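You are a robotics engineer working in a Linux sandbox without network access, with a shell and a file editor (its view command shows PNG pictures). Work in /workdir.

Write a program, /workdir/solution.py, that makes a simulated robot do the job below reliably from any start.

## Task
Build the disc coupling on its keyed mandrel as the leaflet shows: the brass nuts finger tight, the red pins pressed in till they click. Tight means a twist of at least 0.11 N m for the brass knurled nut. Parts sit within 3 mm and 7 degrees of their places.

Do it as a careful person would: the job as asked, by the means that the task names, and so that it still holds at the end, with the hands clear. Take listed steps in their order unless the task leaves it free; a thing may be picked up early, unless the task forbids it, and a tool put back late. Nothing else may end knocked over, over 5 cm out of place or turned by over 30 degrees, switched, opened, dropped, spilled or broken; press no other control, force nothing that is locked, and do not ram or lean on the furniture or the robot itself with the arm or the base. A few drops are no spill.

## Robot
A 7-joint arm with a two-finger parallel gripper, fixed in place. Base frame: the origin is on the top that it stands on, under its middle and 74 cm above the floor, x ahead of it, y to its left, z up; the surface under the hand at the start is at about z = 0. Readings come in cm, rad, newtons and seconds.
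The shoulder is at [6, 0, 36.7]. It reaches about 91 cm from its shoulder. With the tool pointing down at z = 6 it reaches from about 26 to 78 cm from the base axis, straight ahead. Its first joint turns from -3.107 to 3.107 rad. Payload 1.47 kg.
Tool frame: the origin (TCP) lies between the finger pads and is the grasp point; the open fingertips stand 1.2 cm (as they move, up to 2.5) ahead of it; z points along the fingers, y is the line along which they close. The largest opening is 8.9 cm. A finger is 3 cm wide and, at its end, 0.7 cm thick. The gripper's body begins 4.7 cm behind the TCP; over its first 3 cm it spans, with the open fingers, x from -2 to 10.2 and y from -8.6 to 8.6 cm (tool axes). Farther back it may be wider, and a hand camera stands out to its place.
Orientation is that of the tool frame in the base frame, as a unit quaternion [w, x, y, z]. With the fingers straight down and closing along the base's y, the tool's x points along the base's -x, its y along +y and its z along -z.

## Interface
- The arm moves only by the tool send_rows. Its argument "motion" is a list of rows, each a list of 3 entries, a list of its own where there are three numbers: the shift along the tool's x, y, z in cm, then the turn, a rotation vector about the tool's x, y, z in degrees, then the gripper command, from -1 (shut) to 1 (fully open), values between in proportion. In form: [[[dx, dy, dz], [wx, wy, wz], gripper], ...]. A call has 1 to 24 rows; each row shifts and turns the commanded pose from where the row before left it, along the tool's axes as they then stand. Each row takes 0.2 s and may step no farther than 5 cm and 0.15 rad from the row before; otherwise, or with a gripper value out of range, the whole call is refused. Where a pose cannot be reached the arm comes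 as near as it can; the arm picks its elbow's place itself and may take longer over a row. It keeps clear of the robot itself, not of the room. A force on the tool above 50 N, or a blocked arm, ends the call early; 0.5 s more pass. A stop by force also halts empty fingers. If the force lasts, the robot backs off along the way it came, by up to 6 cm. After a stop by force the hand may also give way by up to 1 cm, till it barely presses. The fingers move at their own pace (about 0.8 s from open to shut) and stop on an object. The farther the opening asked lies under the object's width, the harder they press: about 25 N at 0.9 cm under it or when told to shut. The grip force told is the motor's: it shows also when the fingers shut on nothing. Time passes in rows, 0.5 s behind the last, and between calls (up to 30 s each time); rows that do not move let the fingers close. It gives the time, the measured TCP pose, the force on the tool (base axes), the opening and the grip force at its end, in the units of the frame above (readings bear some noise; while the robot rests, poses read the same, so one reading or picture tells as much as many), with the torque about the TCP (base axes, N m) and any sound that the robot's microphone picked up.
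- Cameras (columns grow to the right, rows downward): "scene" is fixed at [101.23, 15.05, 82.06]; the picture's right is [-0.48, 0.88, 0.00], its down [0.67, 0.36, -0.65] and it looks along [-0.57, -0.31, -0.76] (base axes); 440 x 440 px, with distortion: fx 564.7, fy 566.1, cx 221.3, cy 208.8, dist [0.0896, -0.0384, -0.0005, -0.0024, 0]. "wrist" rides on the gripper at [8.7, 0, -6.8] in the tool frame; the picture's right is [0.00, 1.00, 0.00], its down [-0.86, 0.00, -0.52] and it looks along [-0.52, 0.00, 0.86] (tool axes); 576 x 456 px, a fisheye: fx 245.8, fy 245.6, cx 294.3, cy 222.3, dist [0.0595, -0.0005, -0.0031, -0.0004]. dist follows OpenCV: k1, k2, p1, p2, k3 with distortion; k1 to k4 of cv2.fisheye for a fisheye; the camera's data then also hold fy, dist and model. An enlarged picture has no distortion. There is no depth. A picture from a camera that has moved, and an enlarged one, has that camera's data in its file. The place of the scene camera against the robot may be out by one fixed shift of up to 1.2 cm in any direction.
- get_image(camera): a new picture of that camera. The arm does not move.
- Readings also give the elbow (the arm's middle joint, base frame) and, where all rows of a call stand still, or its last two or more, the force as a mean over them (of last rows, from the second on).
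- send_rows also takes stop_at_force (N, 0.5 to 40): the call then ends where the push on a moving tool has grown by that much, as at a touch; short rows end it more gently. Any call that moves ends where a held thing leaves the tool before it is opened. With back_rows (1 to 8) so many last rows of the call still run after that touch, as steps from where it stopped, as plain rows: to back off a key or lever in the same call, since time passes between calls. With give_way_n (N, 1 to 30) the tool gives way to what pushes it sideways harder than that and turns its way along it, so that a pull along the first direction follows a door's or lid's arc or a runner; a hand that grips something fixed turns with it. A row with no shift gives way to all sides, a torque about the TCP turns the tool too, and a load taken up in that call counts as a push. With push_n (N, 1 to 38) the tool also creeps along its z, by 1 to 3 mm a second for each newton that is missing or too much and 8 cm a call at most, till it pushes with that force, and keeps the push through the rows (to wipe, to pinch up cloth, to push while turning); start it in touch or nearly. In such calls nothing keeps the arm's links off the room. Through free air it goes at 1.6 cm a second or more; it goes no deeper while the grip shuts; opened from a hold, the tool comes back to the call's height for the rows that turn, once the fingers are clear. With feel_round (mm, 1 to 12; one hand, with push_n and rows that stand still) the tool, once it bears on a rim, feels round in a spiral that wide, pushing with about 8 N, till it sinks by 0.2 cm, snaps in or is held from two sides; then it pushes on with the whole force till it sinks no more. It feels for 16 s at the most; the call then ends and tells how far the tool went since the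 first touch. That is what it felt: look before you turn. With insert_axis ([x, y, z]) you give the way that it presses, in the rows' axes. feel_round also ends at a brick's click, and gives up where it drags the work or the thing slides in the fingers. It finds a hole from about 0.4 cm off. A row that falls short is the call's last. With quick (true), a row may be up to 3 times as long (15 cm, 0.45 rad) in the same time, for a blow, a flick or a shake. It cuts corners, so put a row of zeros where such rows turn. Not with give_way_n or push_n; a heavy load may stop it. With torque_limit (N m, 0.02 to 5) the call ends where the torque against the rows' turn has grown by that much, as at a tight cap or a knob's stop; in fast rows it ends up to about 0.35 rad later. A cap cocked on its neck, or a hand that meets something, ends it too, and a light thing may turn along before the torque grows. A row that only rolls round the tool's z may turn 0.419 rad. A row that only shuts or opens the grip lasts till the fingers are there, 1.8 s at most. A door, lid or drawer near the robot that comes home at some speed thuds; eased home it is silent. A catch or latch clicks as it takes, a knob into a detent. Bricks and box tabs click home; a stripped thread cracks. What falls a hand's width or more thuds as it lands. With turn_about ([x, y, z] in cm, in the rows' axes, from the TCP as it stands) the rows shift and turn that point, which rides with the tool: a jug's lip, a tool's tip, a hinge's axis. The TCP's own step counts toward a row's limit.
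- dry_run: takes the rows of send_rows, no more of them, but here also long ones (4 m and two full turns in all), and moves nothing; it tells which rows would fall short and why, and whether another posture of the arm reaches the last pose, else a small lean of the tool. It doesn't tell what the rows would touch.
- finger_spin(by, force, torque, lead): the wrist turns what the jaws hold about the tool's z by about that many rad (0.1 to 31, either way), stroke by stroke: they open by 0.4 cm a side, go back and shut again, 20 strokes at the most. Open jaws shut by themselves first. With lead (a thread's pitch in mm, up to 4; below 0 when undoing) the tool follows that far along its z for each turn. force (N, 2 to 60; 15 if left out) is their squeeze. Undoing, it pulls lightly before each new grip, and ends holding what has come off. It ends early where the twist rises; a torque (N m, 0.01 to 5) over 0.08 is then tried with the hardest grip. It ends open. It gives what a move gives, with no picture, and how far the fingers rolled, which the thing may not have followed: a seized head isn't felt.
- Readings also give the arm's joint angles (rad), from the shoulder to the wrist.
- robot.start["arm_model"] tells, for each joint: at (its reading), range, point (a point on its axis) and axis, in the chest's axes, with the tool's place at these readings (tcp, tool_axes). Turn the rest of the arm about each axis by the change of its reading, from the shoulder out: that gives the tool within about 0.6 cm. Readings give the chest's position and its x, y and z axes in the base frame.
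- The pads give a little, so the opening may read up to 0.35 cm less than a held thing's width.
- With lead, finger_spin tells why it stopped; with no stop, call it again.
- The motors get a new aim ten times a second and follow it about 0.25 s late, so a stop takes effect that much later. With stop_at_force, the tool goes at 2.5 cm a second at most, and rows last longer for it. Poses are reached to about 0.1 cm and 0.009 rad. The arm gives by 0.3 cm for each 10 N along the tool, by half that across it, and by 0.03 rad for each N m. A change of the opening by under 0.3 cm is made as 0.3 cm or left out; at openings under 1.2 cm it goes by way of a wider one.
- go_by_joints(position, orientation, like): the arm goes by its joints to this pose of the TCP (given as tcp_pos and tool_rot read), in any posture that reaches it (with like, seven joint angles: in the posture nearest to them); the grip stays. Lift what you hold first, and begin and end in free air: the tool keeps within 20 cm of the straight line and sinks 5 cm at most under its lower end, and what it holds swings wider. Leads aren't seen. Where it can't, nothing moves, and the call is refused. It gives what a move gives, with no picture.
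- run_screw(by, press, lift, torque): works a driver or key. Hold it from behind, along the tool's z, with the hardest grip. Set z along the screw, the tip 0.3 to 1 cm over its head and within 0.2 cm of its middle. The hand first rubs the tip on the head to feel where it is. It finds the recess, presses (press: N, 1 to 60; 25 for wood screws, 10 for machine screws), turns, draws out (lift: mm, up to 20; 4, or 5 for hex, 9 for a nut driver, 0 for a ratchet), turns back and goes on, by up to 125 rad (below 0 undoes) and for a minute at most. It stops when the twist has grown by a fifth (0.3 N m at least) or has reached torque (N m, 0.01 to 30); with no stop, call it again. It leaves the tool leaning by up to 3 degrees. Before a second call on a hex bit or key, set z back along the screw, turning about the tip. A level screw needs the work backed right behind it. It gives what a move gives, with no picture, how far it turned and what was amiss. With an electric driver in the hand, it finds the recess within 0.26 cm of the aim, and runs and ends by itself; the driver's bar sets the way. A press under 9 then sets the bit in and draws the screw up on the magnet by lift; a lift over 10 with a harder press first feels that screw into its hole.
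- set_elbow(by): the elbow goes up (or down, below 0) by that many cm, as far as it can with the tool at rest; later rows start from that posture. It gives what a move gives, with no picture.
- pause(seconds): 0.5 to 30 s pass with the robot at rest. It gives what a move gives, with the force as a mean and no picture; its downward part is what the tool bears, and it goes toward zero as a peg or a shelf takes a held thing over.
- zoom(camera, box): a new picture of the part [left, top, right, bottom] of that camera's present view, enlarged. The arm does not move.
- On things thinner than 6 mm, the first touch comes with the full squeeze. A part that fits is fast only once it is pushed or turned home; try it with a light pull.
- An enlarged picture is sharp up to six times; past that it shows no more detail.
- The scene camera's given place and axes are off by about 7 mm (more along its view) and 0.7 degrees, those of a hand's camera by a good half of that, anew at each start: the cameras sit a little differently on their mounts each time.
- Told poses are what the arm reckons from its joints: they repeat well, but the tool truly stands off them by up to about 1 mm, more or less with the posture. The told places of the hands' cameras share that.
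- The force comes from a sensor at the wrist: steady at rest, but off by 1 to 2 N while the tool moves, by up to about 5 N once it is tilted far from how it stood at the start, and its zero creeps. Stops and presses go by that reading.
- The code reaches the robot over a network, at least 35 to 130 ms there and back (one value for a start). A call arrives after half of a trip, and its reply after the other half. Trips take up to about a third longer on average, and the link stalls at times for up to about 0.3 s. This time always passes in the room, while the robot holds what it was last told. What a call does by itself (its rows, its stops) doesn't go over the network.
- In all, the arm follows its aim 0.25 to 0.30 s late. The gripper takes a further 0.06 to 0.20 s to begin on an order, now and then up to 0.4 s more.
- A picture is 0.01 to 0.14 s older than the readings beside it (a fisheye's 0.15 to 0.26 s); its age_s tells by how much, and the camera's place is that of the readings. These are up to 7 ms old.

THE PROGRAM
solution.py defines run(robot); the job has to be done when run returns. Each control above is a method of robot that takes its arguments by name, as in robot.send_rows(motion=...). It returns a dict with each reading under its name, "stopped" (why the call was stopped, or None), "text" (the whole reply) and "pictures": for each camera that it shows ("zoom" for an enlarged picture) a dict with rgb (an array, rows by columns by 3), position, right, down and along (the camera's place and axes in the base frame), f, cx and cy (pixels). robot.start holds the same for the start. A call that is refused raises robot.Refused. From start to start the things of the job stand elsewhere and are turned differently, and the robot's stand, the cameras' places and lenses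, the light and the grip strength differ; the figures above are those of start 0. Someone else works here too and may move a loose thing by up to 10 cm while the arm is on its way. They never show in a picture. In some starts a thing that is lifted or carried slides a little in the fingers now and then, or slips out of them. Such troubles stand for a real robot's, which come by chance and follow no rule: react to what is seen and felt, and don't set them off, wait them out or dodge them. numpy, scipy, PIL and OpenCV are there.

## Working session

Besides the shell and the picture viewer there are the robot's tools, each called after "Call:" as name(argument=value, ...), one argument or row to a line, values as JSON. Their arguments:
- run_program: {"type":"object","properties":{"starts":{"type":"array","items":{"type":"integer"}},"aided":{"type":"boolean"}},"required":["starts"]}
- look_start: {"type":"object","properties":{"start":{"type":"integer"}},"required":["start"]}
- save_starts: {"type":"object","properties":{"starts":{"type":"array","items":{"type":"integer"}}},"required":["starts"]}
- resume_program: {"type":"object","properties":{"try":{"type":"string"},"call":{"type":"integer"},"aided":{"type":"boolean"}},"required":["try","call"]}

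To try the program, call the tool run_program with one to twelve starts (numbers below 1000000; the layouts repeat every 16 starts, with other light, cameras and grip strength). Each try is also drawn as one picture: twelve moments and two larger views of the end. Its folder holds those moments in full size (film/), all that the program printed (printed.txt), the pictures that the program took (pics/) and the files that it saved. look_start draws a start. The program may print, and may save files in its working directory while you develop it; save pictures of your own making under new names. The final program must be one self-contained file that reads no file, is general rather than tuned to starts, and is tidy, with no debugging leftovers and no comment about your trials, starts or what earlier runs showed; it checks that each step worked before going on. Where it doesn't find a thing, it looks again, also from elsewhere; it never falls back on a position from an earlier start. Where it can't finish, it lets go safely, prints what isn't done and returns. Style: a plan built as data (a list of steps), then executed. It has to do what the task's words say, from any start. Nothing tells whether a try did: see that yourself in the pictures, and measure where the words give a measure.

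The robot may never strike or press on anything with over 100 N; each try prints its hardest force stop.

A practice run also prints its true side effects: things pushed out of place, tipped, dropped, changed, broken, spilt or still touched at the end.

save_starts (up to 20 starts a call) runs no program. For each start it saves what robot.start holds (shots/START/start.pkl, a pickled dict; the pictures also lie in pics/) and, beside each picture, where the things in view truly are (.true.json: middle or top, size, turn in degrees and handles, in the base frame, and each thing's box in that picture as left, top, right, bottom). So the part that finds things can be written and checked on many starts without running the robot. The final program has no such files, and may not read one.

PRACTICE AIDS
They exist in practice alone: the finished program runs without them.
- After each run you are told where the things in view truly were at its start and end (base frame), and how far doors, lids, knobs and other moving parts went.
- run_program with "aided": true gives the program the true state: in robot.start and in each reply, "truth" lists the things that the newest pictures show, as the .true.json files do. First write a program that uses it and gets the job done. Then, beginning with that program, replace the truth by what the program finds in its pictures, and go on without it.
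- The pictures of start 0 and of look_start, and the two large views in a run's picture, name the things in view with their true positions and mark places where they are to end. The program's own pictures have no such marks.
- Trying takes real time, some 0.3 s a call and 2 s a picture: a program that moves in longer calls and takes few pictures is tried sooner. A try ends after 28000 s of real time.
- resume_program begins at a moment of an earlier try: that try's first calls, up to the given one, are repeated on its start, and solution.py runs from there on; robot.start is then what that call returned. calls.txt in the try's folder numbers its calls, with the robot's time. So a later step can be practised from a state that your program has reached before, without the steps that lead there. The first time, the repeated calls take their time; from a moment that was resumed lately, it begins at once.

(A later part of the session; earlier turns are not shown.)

```bash
cd /workdir; cat src/d_arm.py src/e_bench.py
```

```text
# ---------------------------------------------------------------- the arm

class Kinematics:
    """The arm's model, for many postures at once."""

    def __init__(self, start):
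        model, chest = start["arm_model"], np.array(start["chest position"])
        self.rest = np.array(model["at"])
        self.low, self.high = np.array(model["range"]).T + [[0.06], [-0.06]]
        self.points = np.array(model["point"]) + chest
        self.axes = np.array(model["axis"]) / np.linalg.norm(model["axis"], axis=1)[:, None]
        self.tool = frame(np.array(model["tcp"]) + chest,
                          Rotation.from_matrix(np.array(model["tool_axes"]).T).as_matrix())
        self.shoulder = self.points[1]

    def forward(self, joints):
        """Tool poses, and a point on and the direction of each joint's axis."""
        rotation, offset = np.tile(np.eye(3), (len(joints), 1, 1)), np.zeros((len(joints), 3))
        points, axes = [], []
        for point, axis, angle in zip(self.points, self.axes, (joints - self.rest).T):
            points.append(rotation @ point + offset)
            axes.append(rotation @ axis)
            rotation = rotation @ Rotation.from_rotvec(angle[:, None] * axis).as_matrix()
            offset = points[-1] - rotation @ point
        poses = np.tile(np.eye(4), (len(joints), 1, 1))
        poses[:, :3, :3], poses[:, :3, 3] = rotation, offset
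        return poses @ self.tool, np.stack(points, axis=1), np.stack(axes, axis=1)

    def descend(self, targets, joints, rounds=40):
        """Damped least squares from the given postures; also tells which arrived."""
        joints = np.clip(joints, self.low, self.high)
        for _ in range(rounds):
            poses, points, axes = self.forward(joints)
            turns = targets[:, :3, :3] @ poses[:, :3, :3].transpose(0, 2, 1)
            error = np.hstack([(targets[:, :3, 3] - poses[:, :3, 3]) / 30,
                               Rotation.from_matrix(turns).as_rotvec()])
            if abs(error).max() < 1e-4:
                break
            slopes = np.concatenate([np.cross(axes, poses[:, None, :3, 3] - points) / 30, axes], 2)
            ease = np.tile([1, 1, 0.3, 1, 0.7, 1, 1], (len(joints), 1))
            for _ in range(2):
                eased = slopes * ease[..., None]
                normal = eased.transpose(0, 2, 1) @ eased + 4e-4 * np.eye(6)
                step = (eased @ np.linalg.solve(normal, error[..., None]))[..., 0] * ease
                ease = ease * ~(((joints <= self.low) & (step < 0))
                                | ((joints >= self.high) & (step > 0)))
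            step /= np.maximum(1, abs(step).max(axis=1) / 0.4)[:, None]
            joints = np.clip(joints + step, self.low, self.high)
        return joints, np.linalg.norm(error, axis=1) < 2e-3

    def strain(self, joints):
        """How far a posture is from an easy one: elbow up, joints well within their ranges."""
        room = np.minimum(joints - self.low, self.high - joints)
        return (abs(joints[..., 2]) + 0.3 * abs(joints[..., 4])
                + 3 * np.clip(0.3 - room, 0, None).sum(axis=-1)
                + 3 * np.clip(0.8 - joints[..., 3], 0, None))

    def wrist(self, poses):
        """Where the wrist is, from the shoulder, for each tool pose."""
        return poses[:, :3, 3] - 22 * poses[:, :3, 2] - self.shoulder

    def solve(self, targets):
        """The easiest posture for each pose, and its strain (infinite if out of reach)."""
        targets = np.asarray(targets)
        bearing = np.arctan2(*self.wrist(targets)[:, 1::-1].T)
        heading = np.arctan2(targets[:, 0, 1], -targets[:, 1, 1])
        seeds = np.tile([0, 0.3, 0, 2.1, 0, 0.7, 0], (3, len(targets), 1))
        seeds[..., 0] = bearing
        seeds[..., 6] = wrap(bearing - heading + np.array([[0], [0.9], [-0.9]]))
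        joints, arrived = self.descend(np.tile(targets, (3, 1, 1)), seeds.reshape(-1, 7))
        strain = np.where(arrived, self.strain(joints), np.inf).reshape(3, -1)
        best = strain.argmin(axis=0), np.arange(len(targets))
        return joints.reshape(3, -1, 7)[best], strain[best]

    def follow(self, target, joints):
        """The posture near `joints` that reaches the pose, or None."""
        joints, arrived = self.descend(target[None], np.array([joints], float))
        return joints[0] if arrived[0] else None


class Refusal(Setback):
    """The robot would not make a move."""


class Arm:
    """The robot's controls, in terms of poses, with its latest readings."""

    def __init__(self, robot):
        self.robot, self.model = robot, Kinematics(robot.start)
        self.mount, self.grip = Mount(), 1.0
        self.note(robot.start)
        self.aimed, self.wide = self.pose, Shot(robot.start["pictures"]["wrist"], self.mount)
        self.camera = inverse(self.pose) @ self.wide.told

    def note(self, reply):
        w, x, y, z = reply["tool_rot"]
        self.pose = frame(reply["tcp_pos"], Rotation.from_quat([x, y, z, w]).as_matrix())
        self.joints, self.opening = np.array(reply["joint angles"]), reply["opening"]
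        self.force = np.array(reply.get("mean force", reply["wrist_force"]))
        self.reply = reply
        return reply

    def command(self, name, **arguments):
        try:
            return self.note(getattr(self.robot, name)(**arguments))
        except self.robot.Refused as refusal:
            raise Refusal(f"{name} was refused: {refusal}") from None

    def rows(self, start, target, step):
        """Rows along the straight line between two poses."""
        change = untwist(inverse(start) @ target)
        count = int(np.ceil(max(np.linalg.norm(change[:3]) / step,
                                np.linalg.norm(change[3:]) / 0.12, 1)))
        turns = Rotation.from_rotvec(np.arange(count)[:, None] * change[3:] / count)
        return [[offset.tolist(), (change[3:] / count / DEG).tolist(), self.grip]
                for offset in turns.inv().apply(change[:3] / count)]

    def still(self, count):
        return [[[0, 0, 0], [0, 0, 0], self.grip]] * count

    def glide(self, target, step=2.0, **options):
        """Moves in a straight line; tells whether it got there without being stopped.

        Rows count from the commanded pose, about which the arm scatters a little, so only a
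        share of the last miss is made good.
        """
        start = between(self.aimed, self.pose, 0.3)
        rows, self.aimed = self.rows(start, target, step), target
        for first in range(0, len(rows), 24):
            if self.command("send_rows", motion=rows[first:first + 24], **options)["stopped"]:
                way, gone = (target - start)[:3, 3], (self.pose - start)[:3, 3]
                self.aimed = between(start, target, np.clip(gone @ way / (way @ way + 1e-9), 0, 1))
                return False
        return True

    def can_glide(self, target):
        rows = self.rows(self.pose, target, 5.0)
        return len(rows) <= 24 and not self.robot.dry_run(motion=rows).get("would fall short")

    def swing(self, posture):
        """Goes by the joints, in legs short enough to keep to an even course."""
        legs = int(np.ceil((abs(posture - self.joints) / [*[0.8] * 6, 1.7]).max()))
        for joints in np.linspace(self.joints, posture, legs + 1)[1:]:
            course = self.model.forward(np.linspace(self.joints, joints, 3)[1:])[0]
            x, y, z, w = Rotation.from_matrix(course[-1, :3, :3]).as_quat().tolist()
            try:
                self.command("go_by_joints", position=course[-1, :3, 3].tolist(),
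                             orientation=[w, x, y, z], like=joints.tolist())
                self.aimed = self.pose if self.reply["stopped"] else course[-1]
            except Refusal:
                for pose in course:
                    if not (self.can_glide(pose) and self.glide(pose)):
                        raise
            if self.reply["stopped"]:
                raise Setback(f"the arm was stopped on its way: {self.reply['stopped']}")

    def jaws(self, opening):
        self.grip = float(np.clip(2 * opening / MAX_OPENING - 1, -1, 1))
        self.command("send_rows", motion=self.still(1))

    def settle(self):
        self.command("pause", seconds=0.5)

    def hand(self):
        return Body(hand_shape(self.opening), self.pose)

    def picture(self):
        return Shot(self.robot.get_image(camera="wrist")["pictures"]["wrist"], self.mount,
                    self.hand())

    def close_up(self, points, margin=0.5):
        """An enlarged picture that takes in the points and `margin` cm round them."""
        camera = self.pose @ self.camera @ self.mount.error
        points = np.reshape(points, (-1, 3))
        pixels = self.wide.project(points, camera)
        border = margin * self.wide.lens["f"] / np.linalg.norm(points[0] - camera[:3, 3])
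        half = np.clip(np.ptp(pixels, axis=0).max() / 2 + border, 46, 165)
        size = np.array(self.wide.rgb.shape[1::-1])
        centre = np.clip((pixels.min(axis=0) + pixels.max(axis=0)) / 2, half, size - half)
        box = [int(value) for value in (*(centre - half), *(centre + half))]
        return Shot(self.robot.zoom(camera="wrist", box=box)["pictures"]["zoom"], self.mount,
                    self.hand())


# ---------------------------------------------------------------- the bench

SEARCH_RANGE, TAPE_TINT = 46, (0.125, -0.185)
WAIST = {"spacer bush": BUSH_HEIGHT / 2, "brass nut": NUT_HEIGHT / 2, "red pin": 2.6}
RADIUS = {"spacer bush": 0.7, "brass nut": 0.8, "red pin": 0.7}
# For each kind, the height of its telling outline and the turn after which that repeats.
OUTLINES = {"pin block": (2.4, np.pi), "nut block": (1.0, np.pi),
            "studded hub": (HUB_HEIGHT, THIRD), "drilled hub": (FLANGE, THIRD),
            "flex ring": (RING_THICKNESS, THIRD), "brass nut": (NUT_HEIGHT, DEG),
            "spacer bush": (BUSH_HEIGHT, DEG)}
UPRIGHT = [0.3, 0.3, 0.01, 1e-4, 1e-4, 0.1]
# How a kind can rest: for each tilt of its axis, in degrees, how high its middle then is.
LYING, PROPPED, INVERTED = 90, 112, 180
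STANCES = {"spacer bush": {0: 0.5, LYING: 0.7}, "brass nut": {0: 0.8, LYING: 0.8, INVERTED: 0.8},
           "red pin": {LYING: 0.7, PROPPED: 0.87, INVERTED: 0.6},
           "studded hub": {0: 0, 62.7: 1.69, 108: 3.6, INVERTED: STUD_TOP},
           "drilled hub": {0: 0, 117.3: 2.97, INVERTED: HUB_HEIGHT}, "flex ring": {0: 0}}


class Grid:
    """Square cells over a patch of the bench; arrays on it are indexed [y, x]."""

    def __init__(self, centre, half, cell):
        self.cell, self.size = cell, int(2 * half / cell)
        self.corner = np.asarray(centre[:2], float) - half

    def points(self, z):
        x, y = np.meshgrid(*(self.corner[:, None] + self.cell * np.arange(self.size)))
        return np.dstack([x, y, np.full_like(x, z)])

    def place(self, row, column):
        return self.corner + self.cell * np.array([column, row])

    def index(self, points):
        cells = np.rint((points[..., :2] - self.corner) / self.cell).astype(int)
        cells = np.clip(cells, 0, self.size - 1)
        return cells[..., 1], cells[..., 0]

    def stencil(self, half):
        steps = self.cell * np.arange(-int(half / self.cell), int(half / self.cell) + 1)
        return np.meshgrid(steps, steps)

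    def grow(self, mask, by):
        """The mask grown by so many cm, or shrunk if that is negative."""
        if by < 0:
            return ~self.grow(mask == 0, -by)
        distance = cv2.distanceTransform((mask == 0).astype(np.uint8), cv2.DIST_L2, 5)
        return distance * self.cell <= by

    def peaks(self, score, floor, apart, count):
        score, found = score.copy(), []
        while len(found) < count and score.max() > floor:
            row, column = np.unravel_index(score.argmax(), score.shape)
            found.append((row, column))
            cv2.circle(score, (int(column), int(row)), int(apart / self.cell), -1, -1)
        return found


def mean_over(image, stencil):
    return cv2.filter2D(image.astype(np.float32), -1, (stencil / stencil.sum()).astype(np.float32),
                        borderType=cv2.BORDER_CONSTANT)


def plate_guesses(shots):
    """Likely poses of the mandrel's plate: blue rectangles of its size with green round them."""
    grid = Grid((10, 0), 85, 0.5)
    points, blue, green, views = grid.points(PLATE_TOP), 0, 0, 0
    for shot in shots:
        pixels = shot.project(points)
        rgb = sample(shot.smooth, pixels)
        seen = shot.contains(pixels) & (rgb.mean(axis=2) > 0.12)
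        red_tint, blue_tint = np.moveaxis(chroma(rgb), 2, 0)
        blue = blue + seen * ((blue_tint > 0.03) & (red_tint < -0.05))
        green = green + seen * ((blue_tint < -0.02) & (red_tint < -0.03))
        views = views + seen
    blue, green = blue / np.maximum(views, 1), green / np.maximum(views, 1)
    x, y = grid.stencil(10)
    yaws, scores = np.arange(0, np.pi, 7.5 * DEG), []
    for yaw in yaws:
        distance = slab(-4.8, 4.8, -5.2, 5.2)(*polar(np.hypot(x, y), np.arctan2(y, x) - yaw))
        scores.append(mean_over(blue - green, distance < 0)
                      + mean_over(green - blue, (distance > 0) & (distance < 2)))
    scores = np.array(scores)
    return [shift(*grid.place(*cell)) @ turn(z=yaws[scores[:, cell[0], cell[1]].argmax()])
            for cell in grid.peaks(scores.max(axis=0), 0.7, 8, 3)]


def bench_tint(shots, plate):
    """The chroma of the bench top, as seen round the plate."""
    places = apply(plate, [(*polar(radius, angle), 0) for radius in (9, 12, 15)
                           for angle in np.arange(0, 2 * np.pi, 0.1)])
    return np.median(np.vstack([chroma(sample(shot.smooth, shot.project(places)))
                                [shot.sees(places)] for shot in shots]), axis=0)


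def patches(mask, area):
    """The mask without its specks and without patches smaller than `area`."""
    mask = cv2.morphologyEx(mask.astype(np.uint8), cv2.MORPH_OPEN, np.ones((3, 3)))
    _, labels, stats, _ = cv2.connectedComponentsWithStats(mask)
    return mask & (stats[:, cv2.CC_STAT_AREA] > area)[labels]


def bare_bench(shot, tint, known):
    """The pixels that show the bare bench top, the yellow tape on it or the `known` points."""
    colour, lit = chroma(shot.smooth) - tint, shot.smooth.mean(axis=2) > 0.09
    bare = patches(lit & (np.linalg.norm(colour, axis=2) < 0.042), 150)
    marks = patches(lit & (np.linalg.norm(colour - TAPE_TINT, axis=2) < 0.045), 300)
    pixels = shot.project(known)
    marks[tuple(pixels[shot.contains(pixels, 0)].astype(int).T[::-1])] = 1
    return (bare | cv2.dilate(marks, np.ones((9, 9)))).astype(np.float32)


def carve(grid, shots, tint, plate, known):
    """How high unknown things may stand on each cell, and on which cells parts may lie.

    Air is free where some picture shows the bare bench through it.  A large hidden area is
    taken for a leaflet, whose face leans away from the plate.
    """
    masks, ground = [bare_bench(shot, tint, known) for shot in shots], grid.points(0)

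    def free(points):
        pixels = [shot.project(points) for shot in shots]
        return np.any([(sample(mask, where) > 0.7) & shot.contains(where)
                       for shot, mask, where in zip(shots, masks, pixels)], axis=0)

    bare = grid.grow(grid.grow(free(ground), -0.5), 0.5)
    outline = cv2.convexHull(cv2.findNonZero(bare.astype(np.uint8)))
    top = grid.grow(cv2.fillConvexPoly(np.zeros(bare.shape, np.uint8), outline, 1), -1.5)
    hidden = ~bare
    for shot, mask in zip(shots, masks):
        pixels = shot.project(ground)
        fingertips = shot.project(apply(shot.hand.pose, (FINGER_HALF_WIDTH, 0, 2.5)))[1]
        hidden |= (shot.contains(pixels) & (pixels[..., 1] < fingertips - 15)
                   & (sample(mask, pixels) < 0.5))
    from_stand = STAND.solids[0][0](ground[..., 0], ground[..., 1])
    hidden &= from_stand > 3
    large = hidden & grid.grow(grid.grow(hidden, -8), 11)
    large = top & grid.grow(grid.grow(large, 5), -5)
    heights, small = np.float32(STAND_TOP * (from_stand < 0.2)), top & hidden & ~large
    levels = [0.8, 1.2, *np.arange(1.6, 4.1, 0.6), *np.arange(5, 10)]
    for z, above in zip(levels, levels[1:]):
        heights[small] = np.where(free(ground[small] + z * UP), heights[small], above)
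    heights = np.maximum(heights, 7 * (grid.grow(heights > 6.5, 1) & (from_stand > 2)))
    heights[np.linalg.norm(ground, axis=2) < COLUMN_RADIUS] = COLUMN_TOP
    inward = -np.sign((ground - plate[:3, 3]) @ plate[:3, 0])[..., None] * plate[:3, 0]
    behind = large.copy()
    for depth in np.arange(0.5, 10, 0.5):
        heights[behind] = min(TALLEST, 3 * depth + 1)
        behind &= large[grid.index(ground + depth * inward)]
    return heights, top & ~grid.grow(large, -1.5) & (from_stand > 0)


def from_above(grid, shots, z, values, channels=2):
    """The mean over the pictures of `values` of each, laid flat on the plane at height z."""
    points = grid.points(z)
    coarse = points[2::4, 2::4]
    total, views = np.zeros((2, *points.shape[:2], channels), np.float32)
    for shot in shots:
        in_view = np.uint8(shot.sees(coarse.reshape(-1, 3))).reshape(coarse.shape[:2])
        in_view = cv2.resize(cv2.erode(in_view, np.ones((3, 3))), points.shape[:2])
        left, top, width, height = cv2.boundingRect(in_view)
        window = np.s_[top:top + height, left:left + width]
        if width:
            total[window] += in_view[window][..., None] * values(shot, shot.project(points[window]))
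            views[window] += in_view[window][..., None]
    return total / np.maximum(views, 1.3)


def colours(shot, pixels):
    return sample(shot.features, pixels) * [0.4, 1, 1]


def outline_guesses(grid, shots, shape, z, yaws, count):
    """Upright poses where the edges of a shape at height z match those in the pictures."""
    field = from_above(grid, shots, z, lambda s, at: edge_field(sample(s.features, at), 0.015))
    field = cv2.GaussianBlur(field, (0, 0), 0.7)
    middle, scores = int(shape.extent / grid.cell) + 1, []
    for yaw in yaws:
        edges = moved(turn(z=yaw), shape.rims[abs(shape.rims[:, 2] - z) < 0.1])
        columns, rows = (np.rint(edges[:, :2] / grid.cell).astype(int) + middle).T
        kernel = np.zeros((2 * middle + 1, 2 * middle + 1, 2), np.float32)
        dx, dy = edges[:, 3:5].T
        wanted = np.column_stack([dy ** 2 - dx ** 2, -2 * dx * dy])
        np.add.at(kernel, (rows, columns), wanted / len(edges))
        scores.append(sum(cv2.filter2D(field[..., k], -1, kernel[..., k]) for k in (0, 1)))
    scores = np.array(scores)
    return [shift(*grid.place(*cell)) @ turn(z=yaws[scores[:, cell[0], cell[1]].argmax()])
            for cell in grid.peaks(scores.max(axis=0), 0.15, 1.2, count)]


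class Part:
    """A thing of the job, where it was last seen and, on the stack, which slot it takes."""

    def __init__(self, kind, pose, slot=None):
        self.kind, self.pose, self.slot = kind, pose, slot

    @property
    def overturned(self):
        return self.kind in OVERTURNED and self.tilt > 0

    @property
    def shape(self):
        return (OVERTURNED if self.overturned else SHAPES)[self.kind]

    @property
    def body(self):
        return Body(self.shape, self.pose)

    @property
    def middle(self):
        """The middle of a sleeve or of a pin's head; for other things, that of the foot."""
        return apply(self.pose, (0, 0, WAIST.get(self.kind, 0)))

    @property
    def tilt(self):
        """The tilt of the stance that is nearest to the part's pose."""
        seen = lean_between(self.pose, frame()) / DEG
        return min((0, *STANCES.get(self.kind, ())), key=lambda tilt: abs(tilt - seen))

    @property
    def heading(self):
        """The way that the foot of a part on its side points."""
        return np.arctan2(-self.pose[1, 2], -self.pose[0, 2])

    @property
    def points(self):
        return apply(self.pose, self.shape.skin)

    def covers(self, place, margin=0.4):
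        """Whether the part, seen from above, comes within `margin` of a place."""
        points = np.vstack([self.points, self.middle])
        return np.hypot(*(points[:, :2] - place[:2]).T).min() < margin


def joined(parts):
    """Upright parts as one body, in the frame of the first."""
    def placed(outline, back):
        return lambda x, y: outline(*(row[0] * x + row[1] * y + row[3] for row in back[:2]))

    solids, rims, barrels = [], [], []
    for part in parts:
        local = inverse(parts[0].pose) @ part.pose
        solids += [(placed(outline, inverse(local)), bottom + local[2, 3], top + local[2, 3])
                   for outline, bottom, top in part.shape.solids]
        barrels += [(*apply(local, (x, y, 0))[:2], radius, bottom + local[2, 3], top + local[2, 3])
                    for x, y, radius, bottom, top in part.shape.barrels]
        rims.append(moved(local, part.shape.rims))
    return Body(Shape(solids, rims, barrels), parts[0].pose)


def resting(kind, place, heading, tilt):
    """A part that rests on `place` in one of its stances, with its foot towards `heading`."""
    middle = shift(*place[:2], place[2] + STANCES[kind][tilt]) @ turn(z=heading)
    arm_up = turn(y=-tilt * DEG) @ turn(z=np.pi * (kind == "studded hub"))
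    return Part(kind, middle @ arm_up @ shift(z=-WAIST.get(kind, 0)))


def locate_loose(part, shots, others=(), reach=0.6, swivel=9 * DEG, count=4):
    """Fits a resting part that may have shifted and turned about the vertical.

    An inverted nut gets a bonus, since it matches the upright outline nearly as well.
    """
    rounded, propped = part.kind in WAIST and part.tilt in (0, INVERTED), part.tilt == PROPPED
    ranges = {0: (reach, reach / 6), 1: (reach, reach / 6), 5: (0 if rounded else swivel, 3 * DEG)}
    spread = [reach / 2, reach / 2, 0.015 + 0.1 * propped, 1e-4, 0.003 + 0.1 * propped, 0.2]
    pose, quality = locate(part.body, shots, ranges, spread, others,
                           frame(part.middle) @ turn(z=part.heading), count)
    return Fit(pose, quality + 0.13 * (part.kind == "brass nut" and part.tilt == INVERTED))


def identify(kind, place, shots, others=()):
    """The best fit of a part that rests near `place`, whichever way up and round."""
    fits = []
    for tilt in STANCES[kind]:
        count = 12 if tilt % INVERTED else 1 if kind in WAIST else 4
        fits += [locate_loose(resting(kind, place, heading, tilt), shots[:1], others,
                              0.6 if kind in WAIST else 2.4, 15 * DEG, 1)
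                 for heading in np.arange(count) * 30 * DEG]
    fits.sort(key=lambda fit: -fit.quality)
    pose, quality = max((locate_loose(Part(kind, fit.pose), shots, others, 0.3, 6 * DEG, 1)
                         for fit in fits[:3]), key=lambda fit: fit.quality)
    keyed = "hub" in kind and not Part(kind, pose).tilt
    return Fit(turn_to_keyway(pose, shots) if keyed else pose, quality)


def newcomers(shots, earlier, vacated, plate, kind):
    """Blobs of a part's size that are new or lie at `vacated` points, the likeliest first."""
    size = 1 if kind in WAIST else 3
    grid = Grid(plate[:3, 3], SEARCH_RANGE, 0.125 * size)
    now, before = (mean_over(from_above(grid, views, 0.6 + size / 2, colours, 3),
                             disc(0.6 * size)(*grid.stencil(0.7 * size)) < 0)
                   for views in (shots, earlier))
    moved_off = np.zeros(before.shape[:2], bool)
    moved_off[grid.index(vacated)] = True
    before[grid.grow(moved_off, size)] = 0
    around = [np.roll(now, step, (0, 1))
              for step in np.rint(polar(13, np.arange(16) * np.pi / 8)).astype(int).T]
    contrast = np.min([np.linalg.norm(now - other, axis=2) for other in [before, *around]], axis=0)
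    contrast /= 1 + (np.linalg.norm(grid.points(0) - plate[:3, 3], axis=2) / 32) ** 4
    return [grid.place(*cell) for cell in grid.peaks(contrast, 0.008, 1.3 * size, 200)]


def shank_heading(head, shots):
    """The way from a pin's head along which a narrow streak stands out from its ground."""
    headings = np.arange(0, 2 * np.pi, 4 * DEG)
    strip = np.array([[(x, y, 0) for x in np.arange(1.0, 2.3, 0.2)] for y in (-0.55, 0, 0.55)])
    points, score = np.array([head + apply(turn(z=heading), strip) for heading in headings]), 0
    for shot in shots:
        left, middle, right = np.moveaxis(sample(shot.features, shot.project(points)), 1, 0)
        score += np.minimum(*np.linalg.norm([middle - left, middle - right], axis=-1)).mean(axis=1)
    return headings[(score + np.roll(score, 1) + np.roll(score, -1)).argmax()]


def turn_to_keyway(pose, shots, others=()):
    """The hub's pose among three like ones that has the dark keyway on its x axis."""
    slot = [(x, y, HUB_HEIGHT) for x in (1.13, 1.2, 1.27) for y in (-0.15, 0, 0.15)]
    poses = [pose @ turn(z=angle) for angle in KEY_SIDE]
    return min(poses, key=lambda p: brightness(shots, apply(p, slot), others) or 1)


def top_tint(part, shots, tint):
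    """How much redder and bluer than the bench a sleeve's top looks in each picture."""
    points = apply(part.pose, arc(0.55, 2 * WAIST[part.kind], 12)[:, :3])
    return np.array([np.median(chroma(sample(shot.smooth, shot.project(points))), axis=0) - tint
                     for shot in shots]).T


def has_its_colour(part, shots, tint):
    """Whether a small part, in any stance, looks red, brassy or grey as it should."""
    if part.kind not in WAIST:
        return True
    points = part.points
    top = points[points[:, 2] > points[:, 2].max() - 0.25]
    top = top[np.linalg.norm(top - part.middle, axis=1) < 1.1]
    if not len(top):
        return True
    red, blue = np.median([np.median(chroma(sample(shot.smooth, shot.project(top))), axis=0)
                           for shot in shots], axis=0) - tint
    return red > 0.03 and part.kind == ("red pin" if red > 0.22 else
                                        "brass nut" if blue < -0.02 else "spacer bush")


def facing(shots, place):
    """The pictures that show a place, the one from straightest above first."""
    return sorted((shot for shot in shots if shot.sees(np.array([place], float))[0]),
                  key=lambda shot: np.hypot(*(shot.eye - place)[:2]))


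def find_pins(shots, plate, is_open):
    grid, pins = Grid(plate[:3, 3], SEARCH_RANGE, 0.125), []
    redness = from_above(grid, shots, 1.0, lambda shot, at: chroma(sample(shot.smooth, at)))
    redness = mean_over(np.minimum(redness[..., 0], 0.4), disc(0.6)(*grid.stencil(0.7)) < 0)
    for cell in grid.peaks(redness, 0.23, 1.2, 12):
        head = np.array([*grid.place(*cell), 0.9])
        views = facing(shots, head)[:3]
        if views and is_open(head):
            heading = shank_heading(head, views)
            tip = apply(inverse(plate), head + [*polar(WAIST["red pin"], heading), 0])
            tilt = PROPPED if SHAPES["mandrel"].covers(tip, 0.1) else LYING
            fit = locate_loose(resting("red pin", head * [1, 1, 0], heading, tilt), views)
            if fit.quality > 0.3:
                pins.append(Part("red pin", fit.pose))
    return pins


def rate_upright(kind, shots, plate, tint, is_open):
    """Upright things of a kind that the pictures may show, each with the quality of its fit."""
    (z, symmetry), sleeve = OUTLINES[kind], kind in WAIST
    grid = Grid(plate[:3, 3], SEARCH_RANGE, 0.125 if sleeve else 0.2)
    yaws = np.arange(0, symmetry, 4 * DEG)
    guesses = outline_guesses(grid, shots, SHAPES[kind], z, yaws, 20 if sleeve else 2)
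    if kind == "flex ring":  # its six lobes are alike but for the bushes
        guesses += [guess @ turn(z=THIRD / 2) for guess in guesses]
    for guess in guesses:
        views = facing(shots, guess[:3, 3])[:3]
        if views and is_open(guess[:3, 3]):
            pose, quality = refine(Body(SHAPES[kind], guess), views, UPRIGHT, reach=0.25)
            part = Part(kind, turn_to_keyway(pose, views) if "hub" in kind else pose)
            if sleeve:
                red, blue = top_tint(part, views, tint)
                quality += 0.15 if (blue.min() < -0.02) == (kind == "brass nut") else -0.1
                quality *= red.max() > 0.03
            yield quality, part


def find_parts(shots, plate, tint, is_open):
    """The loose things that stand or lie wherever `is_open` allows, the surest first."""
    found = find_pins(shots, plate, is_open)

    def vacant(place):
        return is_open(place) and not any(part.covers(place) for part in found)

    for kinds in (OUTLINES.keys() - WAIST.keys(), OUTLINES.keys() & WAIST.keys()):
        rated = [pair for kind in kinds for pair in rate_upright(kind, shots, plate, tint, vacant)]
        for quality, part in sorted(rated, key=lambda pair: -pair[0]):
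            if quality > 0.6 and vacant(part.middle):
                found.append(part)
    return found
```

```bash
cd /workdir; cat src/f_plan.py
```

```text
# ---------------------------------------------------------------- keeping clear

CRUISE, FOLDED_REACH, ELBOW_ASIDE, ELBOW_FOLDED = 6.5, 24, 1.3, 2.55
POISE = (-0.36, 0.0, 2.42, 0.0, 0.8)
# How far behind the plate the hand may go, as a wall may stand behind the leaflet.
BEHIND_THE_PLATE = 40


class Bench:
    """What is known of the bench: the mandrel, what is built on it and what lies about."""

    def __init__(self, plate):
        self.mandrel, self.built, self.loose = Part("mandrel", plate), [], []
        self.grid = Grid(plate[:3, 3], 66, 0.4)
        self.relief = np.full((self.grid.size, self.grid.size), TALLEST, np.float32)
        self.tint = self.open = self.first_sight = None
        self.mirages, self.depth = [], np.inf

    @property
    def parts(self):
        return [self.mandrel, *self.built, *self.loose]

    def guides(self, kind):
        """The built parts by which a part of this kind is aimed, its base first."""
        stack = [self.mandrel, *self.built]
        return stack[[part.kind for part in stack].index(JOINTS[kind].base):]

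    def seat(self, kind, slot, base=None):
        """Where a part belongs, given where its base is seen.

        The drilled hub shares the play of the key between the mandrel and the ring.
        """
        base = self.guides(kind)[0].pose if base is None else base
        play = wrap(yaw_of(base) - yaw_of(self.mandrel.pose)) * (kind == "drilled hub")
        return seat(kind, slot, base) @ turn(z=-0.15 * play)

    def height_of(self, part):
        """How far a built part stands above its seat."""
        return part.pose[2, 3] - self.seat(part.kind, part.slot)[2, 3]

    def free_slots(self, kind, shoulder):
        """The slots still to be filled; the nearest comes last, so it can serve as a holder."""
        slots = sorted(range(len(JOINTS[kind].angles)),
                       key=lambda slot: gap(self.seat(kind, slot), frame(shoulder)))
        taken = [part.slot for part in self.built if part.kind == kind]
        return [slot for slot in slots[1:] + slots[:1] if slot not in taken]

    def take_stock(self, wide_shots, close_ups):
        """Finds the loose parts anew, and the relief of whatever else stands there."""
        self.tint = bench_tint(wide_shots, self.mandrel.pose)
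        self.loose = [part for part in self.loose if part.slot is not None]
        self.map_relief(wide_shots + close_ups)
        used_up = JOINTS.keys() - self.lacking().keys()
        self.loose += [part for part in find_parts(close_ups, self.mandrel.pose, self.tint,
                                                   self.is_open) if part.kind not in used_up]
        self.first_sight = self.first_sight or (close_ups, np.vstack(
            [part.points for part in self.parts if part.kind in JOINTS] or [np.zeros((0, 3))]))
        self.map_relief(wide_shots + close_ups)

    def lacking(self):
        """How many parts of each kind are neither built in nor known to lie about."""
        return (Counter({kind: len(joint.angles) for kind, joint in JOINTS.items()})
                - Counter(part.kind for part in self.parts))

    def likely_fallen(self, kind, shots):
        """What may be a part of this kind, in any stance, wherever something new has turned up."""
        known, plate = [part for part in self.parts if part.kind in JOINTS], self.mandrel.pose
        spots = [spot for spot in newcomers(shots, *self.first_sight, plate, kind)
                 if self.open[self.grid.index(spot)] and not self.is_bolt(spot)]
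        spots = (self.ground(spot) for spot in spots if not any(p.covers(spot) for p in known))
        rated = []
        for rank, spot in enumerate(islice(spots, 8)):
            if views := facing(shots, spot + UP)[:3]:
                quality, part = self.recognise(kind, spot, views)
                doubts = rank + 8 * sum(gap(part.pose, mirage) < 1.5 for mirage in self.mirages)
                if quality > 0.4:
                    rated.append((quality - 0.03 * doubts, part))
        trace("fallen", kind, [(round(q, 2), p.tilt, p.middle.round(1).tolist()) for q, p in rated])
        return [part for _, part in sorted(rated, key=lambda pair: -pair[0])]

    def recognise(self, kind, spot, shots):
        """How well a part that rests near the spot fits the pictures, and that part."""
        pose, quality = identify(kind, spot, shots, self.bodies_near(frame(spot)))
        part = Part(kind, pose)
        unlikely = (not has_its_colour(part, shots, self.tint)
                    or kind in WAIST and self.is_bolt(part.middle))
        return quality - 0.3 * unlikely, part

    def bodies_near(self, pose, without=None):
        return [part.body for part in self.parts
                if part is not without and gap(part.pose, pose) < 12]

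    def map_relief(self, shots):
        known = np.vstack([STAND.skin, *(part.points for part in self.parts)])
        self.relief, self.open = carve(self.grid, shots, self.tint, self.mandrel.pose, known)

    def ground(self, place):
        """The point under a place on the bench, the plate or a block."""
        tops = [part.shape.solids[0][2] for part in self.parts if part.kind not in JOINTS
                and part.shape.covers(apply(inverse(part.pose), [*place[:2], 0]), 0)]
        return np.array([*place[:2], max(tops, default=0.0)])

    def is_off_the_wall(self, poses):
        across = (inverse(self.mandrel.pose) @ np.reshape(poses, (-1, 4, 4)))[:, 0]
        return (hand_cloud(MAX_OPENING) @ across[:, :3].T + across[:, 3]).min() > -self.depth

    def is_bolt(self, place):
        bolts = apply(self.mandrel.pose, [(*bolt, 0) for bolt in BOLTS])
        return np.hypot(*(bolts[:, :2] - place[:2]).T).min() < 1

    def is_open(self, place):
        on_plate = self.mandrel.shape.covers(apply(inverse(self.mandrel.pose), place), 0)
        return self.open[self.grid.index(place)] and not on_plate


class Obstacles:
    """How high things stand on a patch of the bench, when grown by various margins."""

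    def __init__(self, bench, parts, grid):
        self.grid, self.grown = grid, {}
        self.heights = bench.relief[bench.grid.index(grid.points(0))]
        for part in parts:
            points = part.points
            np.maximum.at(self.heights, grid.index(points), points[:, 2])
        self.heights[[0, -1]] = self.heights[:, [0, -1]] = 0

    def headroom(self, points, margin):
        """The least height of the points over what stands within `margin` of them."""
        if margin not in self.grown:
            x, y = self.grid.stencil(margin + 1e-6)
            self.grown[margin] = cv2.dilate(self.heights, np.uint8(np.hypot(x, y) < margin + 0.03))
        return (points[..., 2] - self.grown[margin][self.grid.index(points)]).min()


class Planner:
    """Chooses grasps and ways that the arm can reach and that touch nothing."""

    # The room round the fingers and round the rest of the hand, with its cost.
    SQUEEZES = [(0.7, 1.5, 0.0), (0.4, 1.0, 0.7), (0.2, 0.6, 2.0), (0.1, 0.3, 6.0)]

    def __init__(self, model, bench, parts):
        self.model, self.bench, self.parts, self.patches = model, bench, parts, {}
        self.wide = Obstacles(bench, parts, bench.grid)

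    def near(self, place):
        key = tuple(np.rint(place[:2] / 6))
        if key not in self.patches:
            self.patches[key] = Obstacles(self.bench, self.parts, Grid(6 * np.array(key), 28, 0.1))
        return self.patches[key]

    def tightness(self, pose, openings):
        """A cost for how little room the hand has at a pose; infinite if it would touch."""
        fingers, rest = (apply(pose, np.vstack(cloud))
                         for cloud in zip(*(hand_points(round(w, 1)) for w in openings)))
        obstacles = self.near(pose[:3, 3])
        for finger_margin, margin, cost in self.SQUEEZES:
            if (obstacles.headroom(fingers, finger_margin) > 0.09
                    and obstacles.headroom(rest, margin) > margin):
                return cost
        return np.inf

    def arm_is_clear(self, joints):
        poses, points, _ = self.model.forward(np.atleast_2d(joints))
        if not self.bench.is_off_the_wall(poses):
            return False
        flange = poses[:, :3, 3] - 24 * poses[:, :3, 2]
        links = [np.linspace(points[:, 5], end, 4) for end in (flange, points[:, [3, 5]].mean(1))]
        links = np.reshape(links, (-1, 3))
        links = links[np.hypot(*(links - self.model.shoulder)[:, :2].T) > 22]
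        return not len(links) or self.wide.headroom(links, 5.5) > 5.5

    def rank(self, poses, openings, costs):
        """Yields (index, cost, joints) for the usable poses, the best first."""
        costs = np.array([cost + self.tightness(pose, widths) if np.isfinite(cost) else cost
                          for pose, widths, cost in zip(poses, openings, costs)])
        roomy = np.flatnonzero(np.isfinite(costs))
        if len(roomy):
            joints, strain = self.model.solve(np.array(poses)[roomy])
            reach = np.hypot(*self.model.wrist(np.array(poses)[roomy])[:, :2].T)
            total = (costs[roomy] + strain + 0.15 * abs(joints[:, 6])
                     + 0.8 * np.clip(FOLDED_REACH - reach, 0, None))
            for k in np.argsort(total)[:np.isfinite(total).sum()]:
                pose, cloud = poses[roomy[k]], hand_cloud(max(openings[roomy[k]]))
                heights = np.linspace(self.shortfall(pose, cloud) + 1, -0.3, 5)
                postures, arrived = self.model.descend(np.array([raised(pose, z) for z in heights]),
                                                       np.tile(joints[k], (5, 1)))
                if all(arrived & (abs(postures[:, 2]) < ELBOW_ASIDE)) and self.arm_is_clear(postures):
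                    yield roomy[k], total[k], joints[k]

    def shortfall(self, poses, cloud, extra=0.0):
        """By how much points that ride with the tool are too low for travel at these poses."""
        poses = np.reshape(poses, (-1, 4, 4))
        points = cloud @ poses[:, :3, :3].transpose(0, 2, 1) + poses[:, None, :3, 3]
        room = min(self.wide.headroom(points, 2.0) - 2.2, points[..., 2].min() - CRUISE)
        return max(0.0, extra - room)

    def way_is_clear(self, first, last, cloud):
        joints = np.linspace(first, last, int(abs(last - first).max() / 0.02) + 2)
        return (self.shortfall(self.model.forward(joints)[0], cloud) < 0.8
                and self.arm_is_clear(joints))

    def postures_above(self, joints):
        """Postures to pass through on the way from or to the given one."""
        pose = self.model.forward(joints[None])[0][0]
        bearing = np.arctan2(pose[1, 3], pose[0, 3] - self.model.shoulder[0])
        found = [self.model.follow(raised(pose, height), joints) for height in (5, 12, 22)]
        return [*(posture for posture in found if posture is not None),
                np.array([bearing, *POISE, joints[6]])]

    def routes(self, first, last, cloud):
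        """Yields clear ways between two postures, as lists of postures, the shortest first."""
        stops = np.array([first, last, *self.postures_above(first), *self.postures_above(last)])
        lengths = abs(stops[:, None, :6] - stops[:, :6]).max(axis=2) + 0.05
        is_clear = lru_cache(lambda begin, end: self.way_is_clear(stops[begin], stops[end], cloud))
        ways = [[0, *via, 1] for count in range(4)
                for via in permutations(range(2, len(stops)), count)]
        for way in sorted(ways, key=lambda way: lengths[way[:-1], way[1:]].sum()):
            if all(map(is_clear, way, way[1:])):
                yield stops[way[1:]]

    def crowding(self, part, pose):
        """A cost for pushing a part from this tool pose; infinite if the lane is blocked."""
        stroke, foot = push_stroke(part, pose), self.bench.ground(part.middle) + 0.5 * UP
        lane = foot + np.linspace(0.2, 1, 8)[:, None] * stroke
        if self.near(foot).headroom(lane, 0.3) < 0:
            return np.inf
        return (max(self.tightness(frame(share * stroke) @ pose, (0,)) for share in (0.3, 0.6, 1))
                + sum(self.wide.headroom(lane[-1], margin) < 0 for margin in (1.2, 2, 2.8, 3.6)))

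    def free_places(self, near):
        """Poses on the bare bench with room round them, in easy reach and not far off."""
        grid = self.bench.grid
        points, bare = grid.points(0)[..., :2], (self.wide.heights < 0.1) & self.bench.open
        room = grid.cell * cv2.distanceTransform(bare.astype(np.uint8), cv2.DIST_L2, 5)
        reach, detour, from_plate = (np.linalg.norm(points - place[:2], axis=2) for place in
                                     (self.model.shoulder, near, self.bench.mandrel.middle))
        score = (20 + np.minimum(room, 8) - 0.04 * detour - 0.15 * abs(from_plate - 16)
                 - 0.3 * np.clip(abs(reach - 48) - 10, 0, None))
        return [shift(*grid.place(*cell)) @ turn(z=angle * DEG)
                for cell in grid.peaks(score * (room > 3.5), 0, 6, 8) for angle in range(0, 360, 30)]


# ---------------------------------------------------------------- grasps

# To turn a part over, the hand tilts by `tip` before it sets the part down.  A part that is
# taken askew may swivel and let the fingers close farther by `play`.
Grasp = namedtuple("Grasp", "pose width opening cost fit_to_place tip play", defaults=[0.0, 0.0])
FLANGES = {"studded hub": (STUD_SIDE, HUB_HEIGHT - FLANGE / 2),
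           "drilled hub": (KEY_SIDE, FLANGE / 2)}
AT_A_WALL = -8 * DEG
LEANS = [(10, 0.2), (15, 0.5), (20, 0.7), (20, 1.1), (35, 1.1)]


def pinch(point, floor, width, heading, tilt=0.0, offset=0.0, cost=0.0, fit_to_place=True,
          slack=0.9, roll=0.0):
    """A grasp round `point` with the fingers' lowest corner at the height `floor`.

    The point lies `offset` from the middle of the pads, towards the camera.
    """
    to_corner = FINGER_HALF_WIDTH + offset * np.sign(tilt)
    depth = (point[2] - floor - to_corner * abs(np.sin(tilt))) / np.cos(tilt)
    pose = (frame(point) @ hand_down(heading) @ turn(x=roll) @ turn(y=tilt)
            @ shift(-offset, 0, depth - tip_depth(width)))
    return Grasp(pose, width, min(width + slack, MAX_OPENING), cost if depth > 0.12 else np.inf,
                 fit_to_place)


def grasps(part, north):
    """The ways to take hold of a part as it lies; some only serve to move it elsewhere."""
    headings, yaw = north + np.arange(0, 360, 15) * DEG, yaw_of(part.pose)
    leaning = [(side * tilt * DEG, -side * offset, 1 + tilt / 20)
               for tilt, offset in LEANS for side in (-1, 1)]
    if part.overturned:
        return list(flank_grasps(part))
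    if part.tilt in (LYING, PROPPED):
        return list(lying_grasps(part))
    if part.kind == "studded hub":
        return [pinch(apply(part.pose, (*polar(1.28, arm), 2.35)), 1.3 - abs(tilt) / 30, 7.04,
                      yaw + arm + side * np.pi / 2, tilt * DEG, cost=abs(tilt) / 8, slack=1.6)
                for arm, side, tilt in product(STUD_SIDE, (-1, 1), (0, -10, 10, -20, 20))]
    if part.kind == "drilled hub":
        return [pinch(apply(part.pose, (0, 0, 2.2)), 1.25, 3.8, heading, tilt, offset, cost)
                for heading in headings for tilt, offset, cost in [(0, 0, 0), *leaning[:6]]]
    if part.kind == "flex ring":
        return [pinch(apply(part.pose, (*polar(BOLT_CIRCLE, bush), 0.9)), 0.47, 1.4,
                      yaw + bush + np.pi + aside, tilt, offset, cost + 0.5 * abs(aside))
                for bush, aside in product(KEY_SIDE, np.arange(-150, 181, 30) * DEG)
                for tilt, offset, cost in [(0, 0, 0), *leaning[:8]]]
    point, nut = part.middle + 0.2 * UP, part.kind == "brass nut"
    holds = [(0, offset, 2 * abs(offset)) for offset in (0, -0.55, 0.55, -1.1, 1.1)] + leaning
    found = [pinch(point + 0.2 * nut * UP, point[2] - 0.45, 2 * RADIUS[part.kind], heading, tilt,
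                   offset, cost + 3 * (slack < 0.9), not (part.tilt or nut and offset), slack)
             for heading, (tilt, offset, cost), slack in product(headings, holds, (0.9, 0.5))]
    found += [pinch(point, point[2] - 0.55, 2 * RADIUS[part.kind], heading, AT_A_WALL, -1.1, 6,
                    False) for heading in headings]
    if part.tilt == INVERTED:
        found += [pinch(part.middle, part.middle[2] - 0.35, 2 * RADIUS[part.kind], heading, 0,
                        -1.1, -4, False)._replace(tip=55 * DEG) for heading in headings]
    return found


def flank_grasps(hub):
    """Grasps of an overturned hub by the flanks of a level or raised arm, from its end."""
    arms, z = FLANGES[hub.kind]
    for arm, side, steeper in product(arms, (1, -1), (0, 12, 24)):
        point = apply(hub.pose, (*polar(3.25, arm), z))
        x, y, rise = apply(hub.pose, (0, 0, z)) - point
        tilt = min(np.arctan2(np.hypot(x, y), -rise), 50 * DEG) - steeper * DEG
        hand = hand_down(np.arctan2(side * y, side * x), side * tilt)
        yield Grasp(frame(point) @ hand @ shift(z=-tip_depth(2.25)), 2.25, 3.5,
                    steeper / 10 if rise < 0.5 else np.inf, False)


def lying_grasps(part):
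    """Grasps of a pin or sleeve on its side: by its sides, by its ends or by a pin's shank.

    To be stood up, it is held with the fingers slanting towards its lower end.
    """
    ahead, pitch = part.heading, np.arcsin(-part.pose[2, 2])
    points, length = part.points, part.shape.skin[:, 2].max()
    holds = [(part.middle, 2 * RADIUS[part.kind], 0.0, 0.0),
             (apply(part.pose, (0, 0, length / 2)), length, np.pi / 2, 4.0)]
    if part.kind == "red pin":
        holds.append((apply(part.pose, (0, 0, 0.9)), 0.6, 0.0, 4.0))
    for (point, width, across, extra), side, tilt, offset, (under, slack) in product(
            holds, (1, -1), [AT_A_WALL, *np.arange(-40, 61, 10) * DEG],
            (-1.25, -1.1, -0.6, 0, 0.6, 1.1, 1.25), [(0.55, 0.9), (0.32, 0.55)]):
        slant = side * tilt - pitch
        to_place = not extra and side > 0 and slant > 34 * DEG and offset == -1.1
        cost = abs(slant - 50 * DEG) * 3 if to_place else 0.5 + abs(tilt) + abs(offset) / 2
        grasp = pinch(point, point[2] - under, width, ahead + across + (side < 0) * np.pi, tilt,
                      offset, cost + extra + 3 * (slack < 0.9), to_place, slack,
                      -0.6 * side * pitch * bool(across))
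        fits = abs(span_between_pads(grasp, points)).max() < width / 2 + 0.25
        yield grasp if fits else grasp._replace(cost=np.inf)


def span_between_pads(grasp, points):
    """From where to where, along the line of closing, points come between the pads."""
    x, y, z = apply(inverse(grasp.pose), points).T
    y = y[(abs(x) < FINGER_HALF_WIDTH + 0.15) & (z < tip_depth(grasp.width) + 0.15)]
    return np.array([y.min(initial=0), y.max(initial=0)])


def skew_grasps(part, north):
    """Grasps of a small part that need not be square to it, to get it out of a tight spot."""
    points, middle, found = part.points, part.middle, []
    for heading, tilt, offset, under in product(
            north + np.arange(0, 360, 15) * DEG, np.array([-30, -15, -8, 0, 8, 15, 30, 45]) * DEG,
            (-1.3, -1.1, -0.6, 0, 0.6, 1.1, 1.3), (0.5, 0.25)):
        floor = middle[2] - under
        trial = pinch(middle + 0.25 * UP, floor, 1.5, heading, tilt, offset)
        span = span_between_pads(trial, points)
        width = max(np.ptp(span) - 0.1, 0.6)
        grasp = pinch(middle + 0.25 * UP + span.mean() * trial.pose[:3, 1], floor, width, heading,
                      tilt, offset, 2 * width + abs(tilt) + offset ** 2 - 3 * under, False, 0.7)
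        found.append(grasp._replace(play=max(width - 1.2, 0)))
    return found


def pushes(part, north):
    """Places for the shut fingers beside a part, to push it along with their broad side."""
    points, found = part.points, []
    floor = points[:, 2].min() + 0.25
    for heading, side in product(north + np.arange(0, 360, 15) * DEG, (1, -1)):
        outward = side * hand_down(heading)[:3, 1]
        beside = part.middle + (((points - part.middle) @ outward).max() + 1.1) * outward
        found += [pinch((*beside[:2], floor + 0.7), floor, 0, heading, tilt * DEG, offset,
                        abs(tilt) / 20 + abs(offset), slack=0)
                  for tilt, offset in product((0, -20, 20), (0, -1, 1))]
    return found


def push_stroke(part, pose):
    """How far and which way the fingers go from this tool pose to push a part."""
    return 4.5 * np.sign((part.middle - pose[:3, 3]) @ pose[:3, 1]) * pose[:3, 1]


# ---------------------------------------------------------------- where parts go

# A part's slots lie at `angles` on a circle of `radius`, `rise` above the foot of its base.
# It first meets its guide `entry` above the seat and is let go of `release` above the seat.
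Joint = namedtuple("Joint", "base radius angles rise entry release")
RING_SEAT = HUB_HEIGHT + BUSH_HEIGHT
JOINTS = {
    "studded hub": Joint("mandrel", 0, [0], PLATE_TOP, MANDREL_TOP - PLATE_TOP, 0),
    "spacer bush": Joint("studded hub", BOLT_CIRCLE, STUD_SIDE, HUB_HEIGHT, 2.1, 0),
    "flex ring": Joint("studded hub", 0, [0], RING_SEAT, 1.1, 0),
    "brass nut": Joint("studded hub", BOLT_CIRCLE, STUD_SIDE, RING_SEAT + RING_THICKNESS, 0.8, 0.55),
    "drilled hub": Joint("studded hub", 0, [0], RING_SEAT + RING_HEIGHT, 1.3, 0),
    "red pin": Joint("drilled hub", BOLT_CIRCLE, KEY_SIDE, FLANGE - PIN_SHANK, PIN_SHANK, 0.9)}


def release_height(part):
    """Slanting fingers cannot take a spacer all the way down, so it slides the rest."""
    return JOINTS[part.kind].release + 0.9 * (part.kind == "spacer bush" and part.tilt == LYING)


def seat(kind, slot, base):
    """Where a part belongs, given the pose of the part that it goes on."""
    joint = JOINTS[kind]
    return base @ shift(*polar(joint.radius, joint.angles[slot]), joint.rise)


def like_turns(kind):
    """The turns about its axis that make no difference to a part."""
    if kind in WAIST:
        return [turn(z=angle) for angle in np.arange(0, 360, 15) * DEG]
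    return [turn(z=angle) for angle in (KEY_SIDE if kind == "flex ring" else [0])]


def nominal_seat(kind, slot, plate):
    base = JOINTS[kind].base
    return seat(kind, slot, plate if base == "mandrel" else nominal_seat(base, 0, plate))
```

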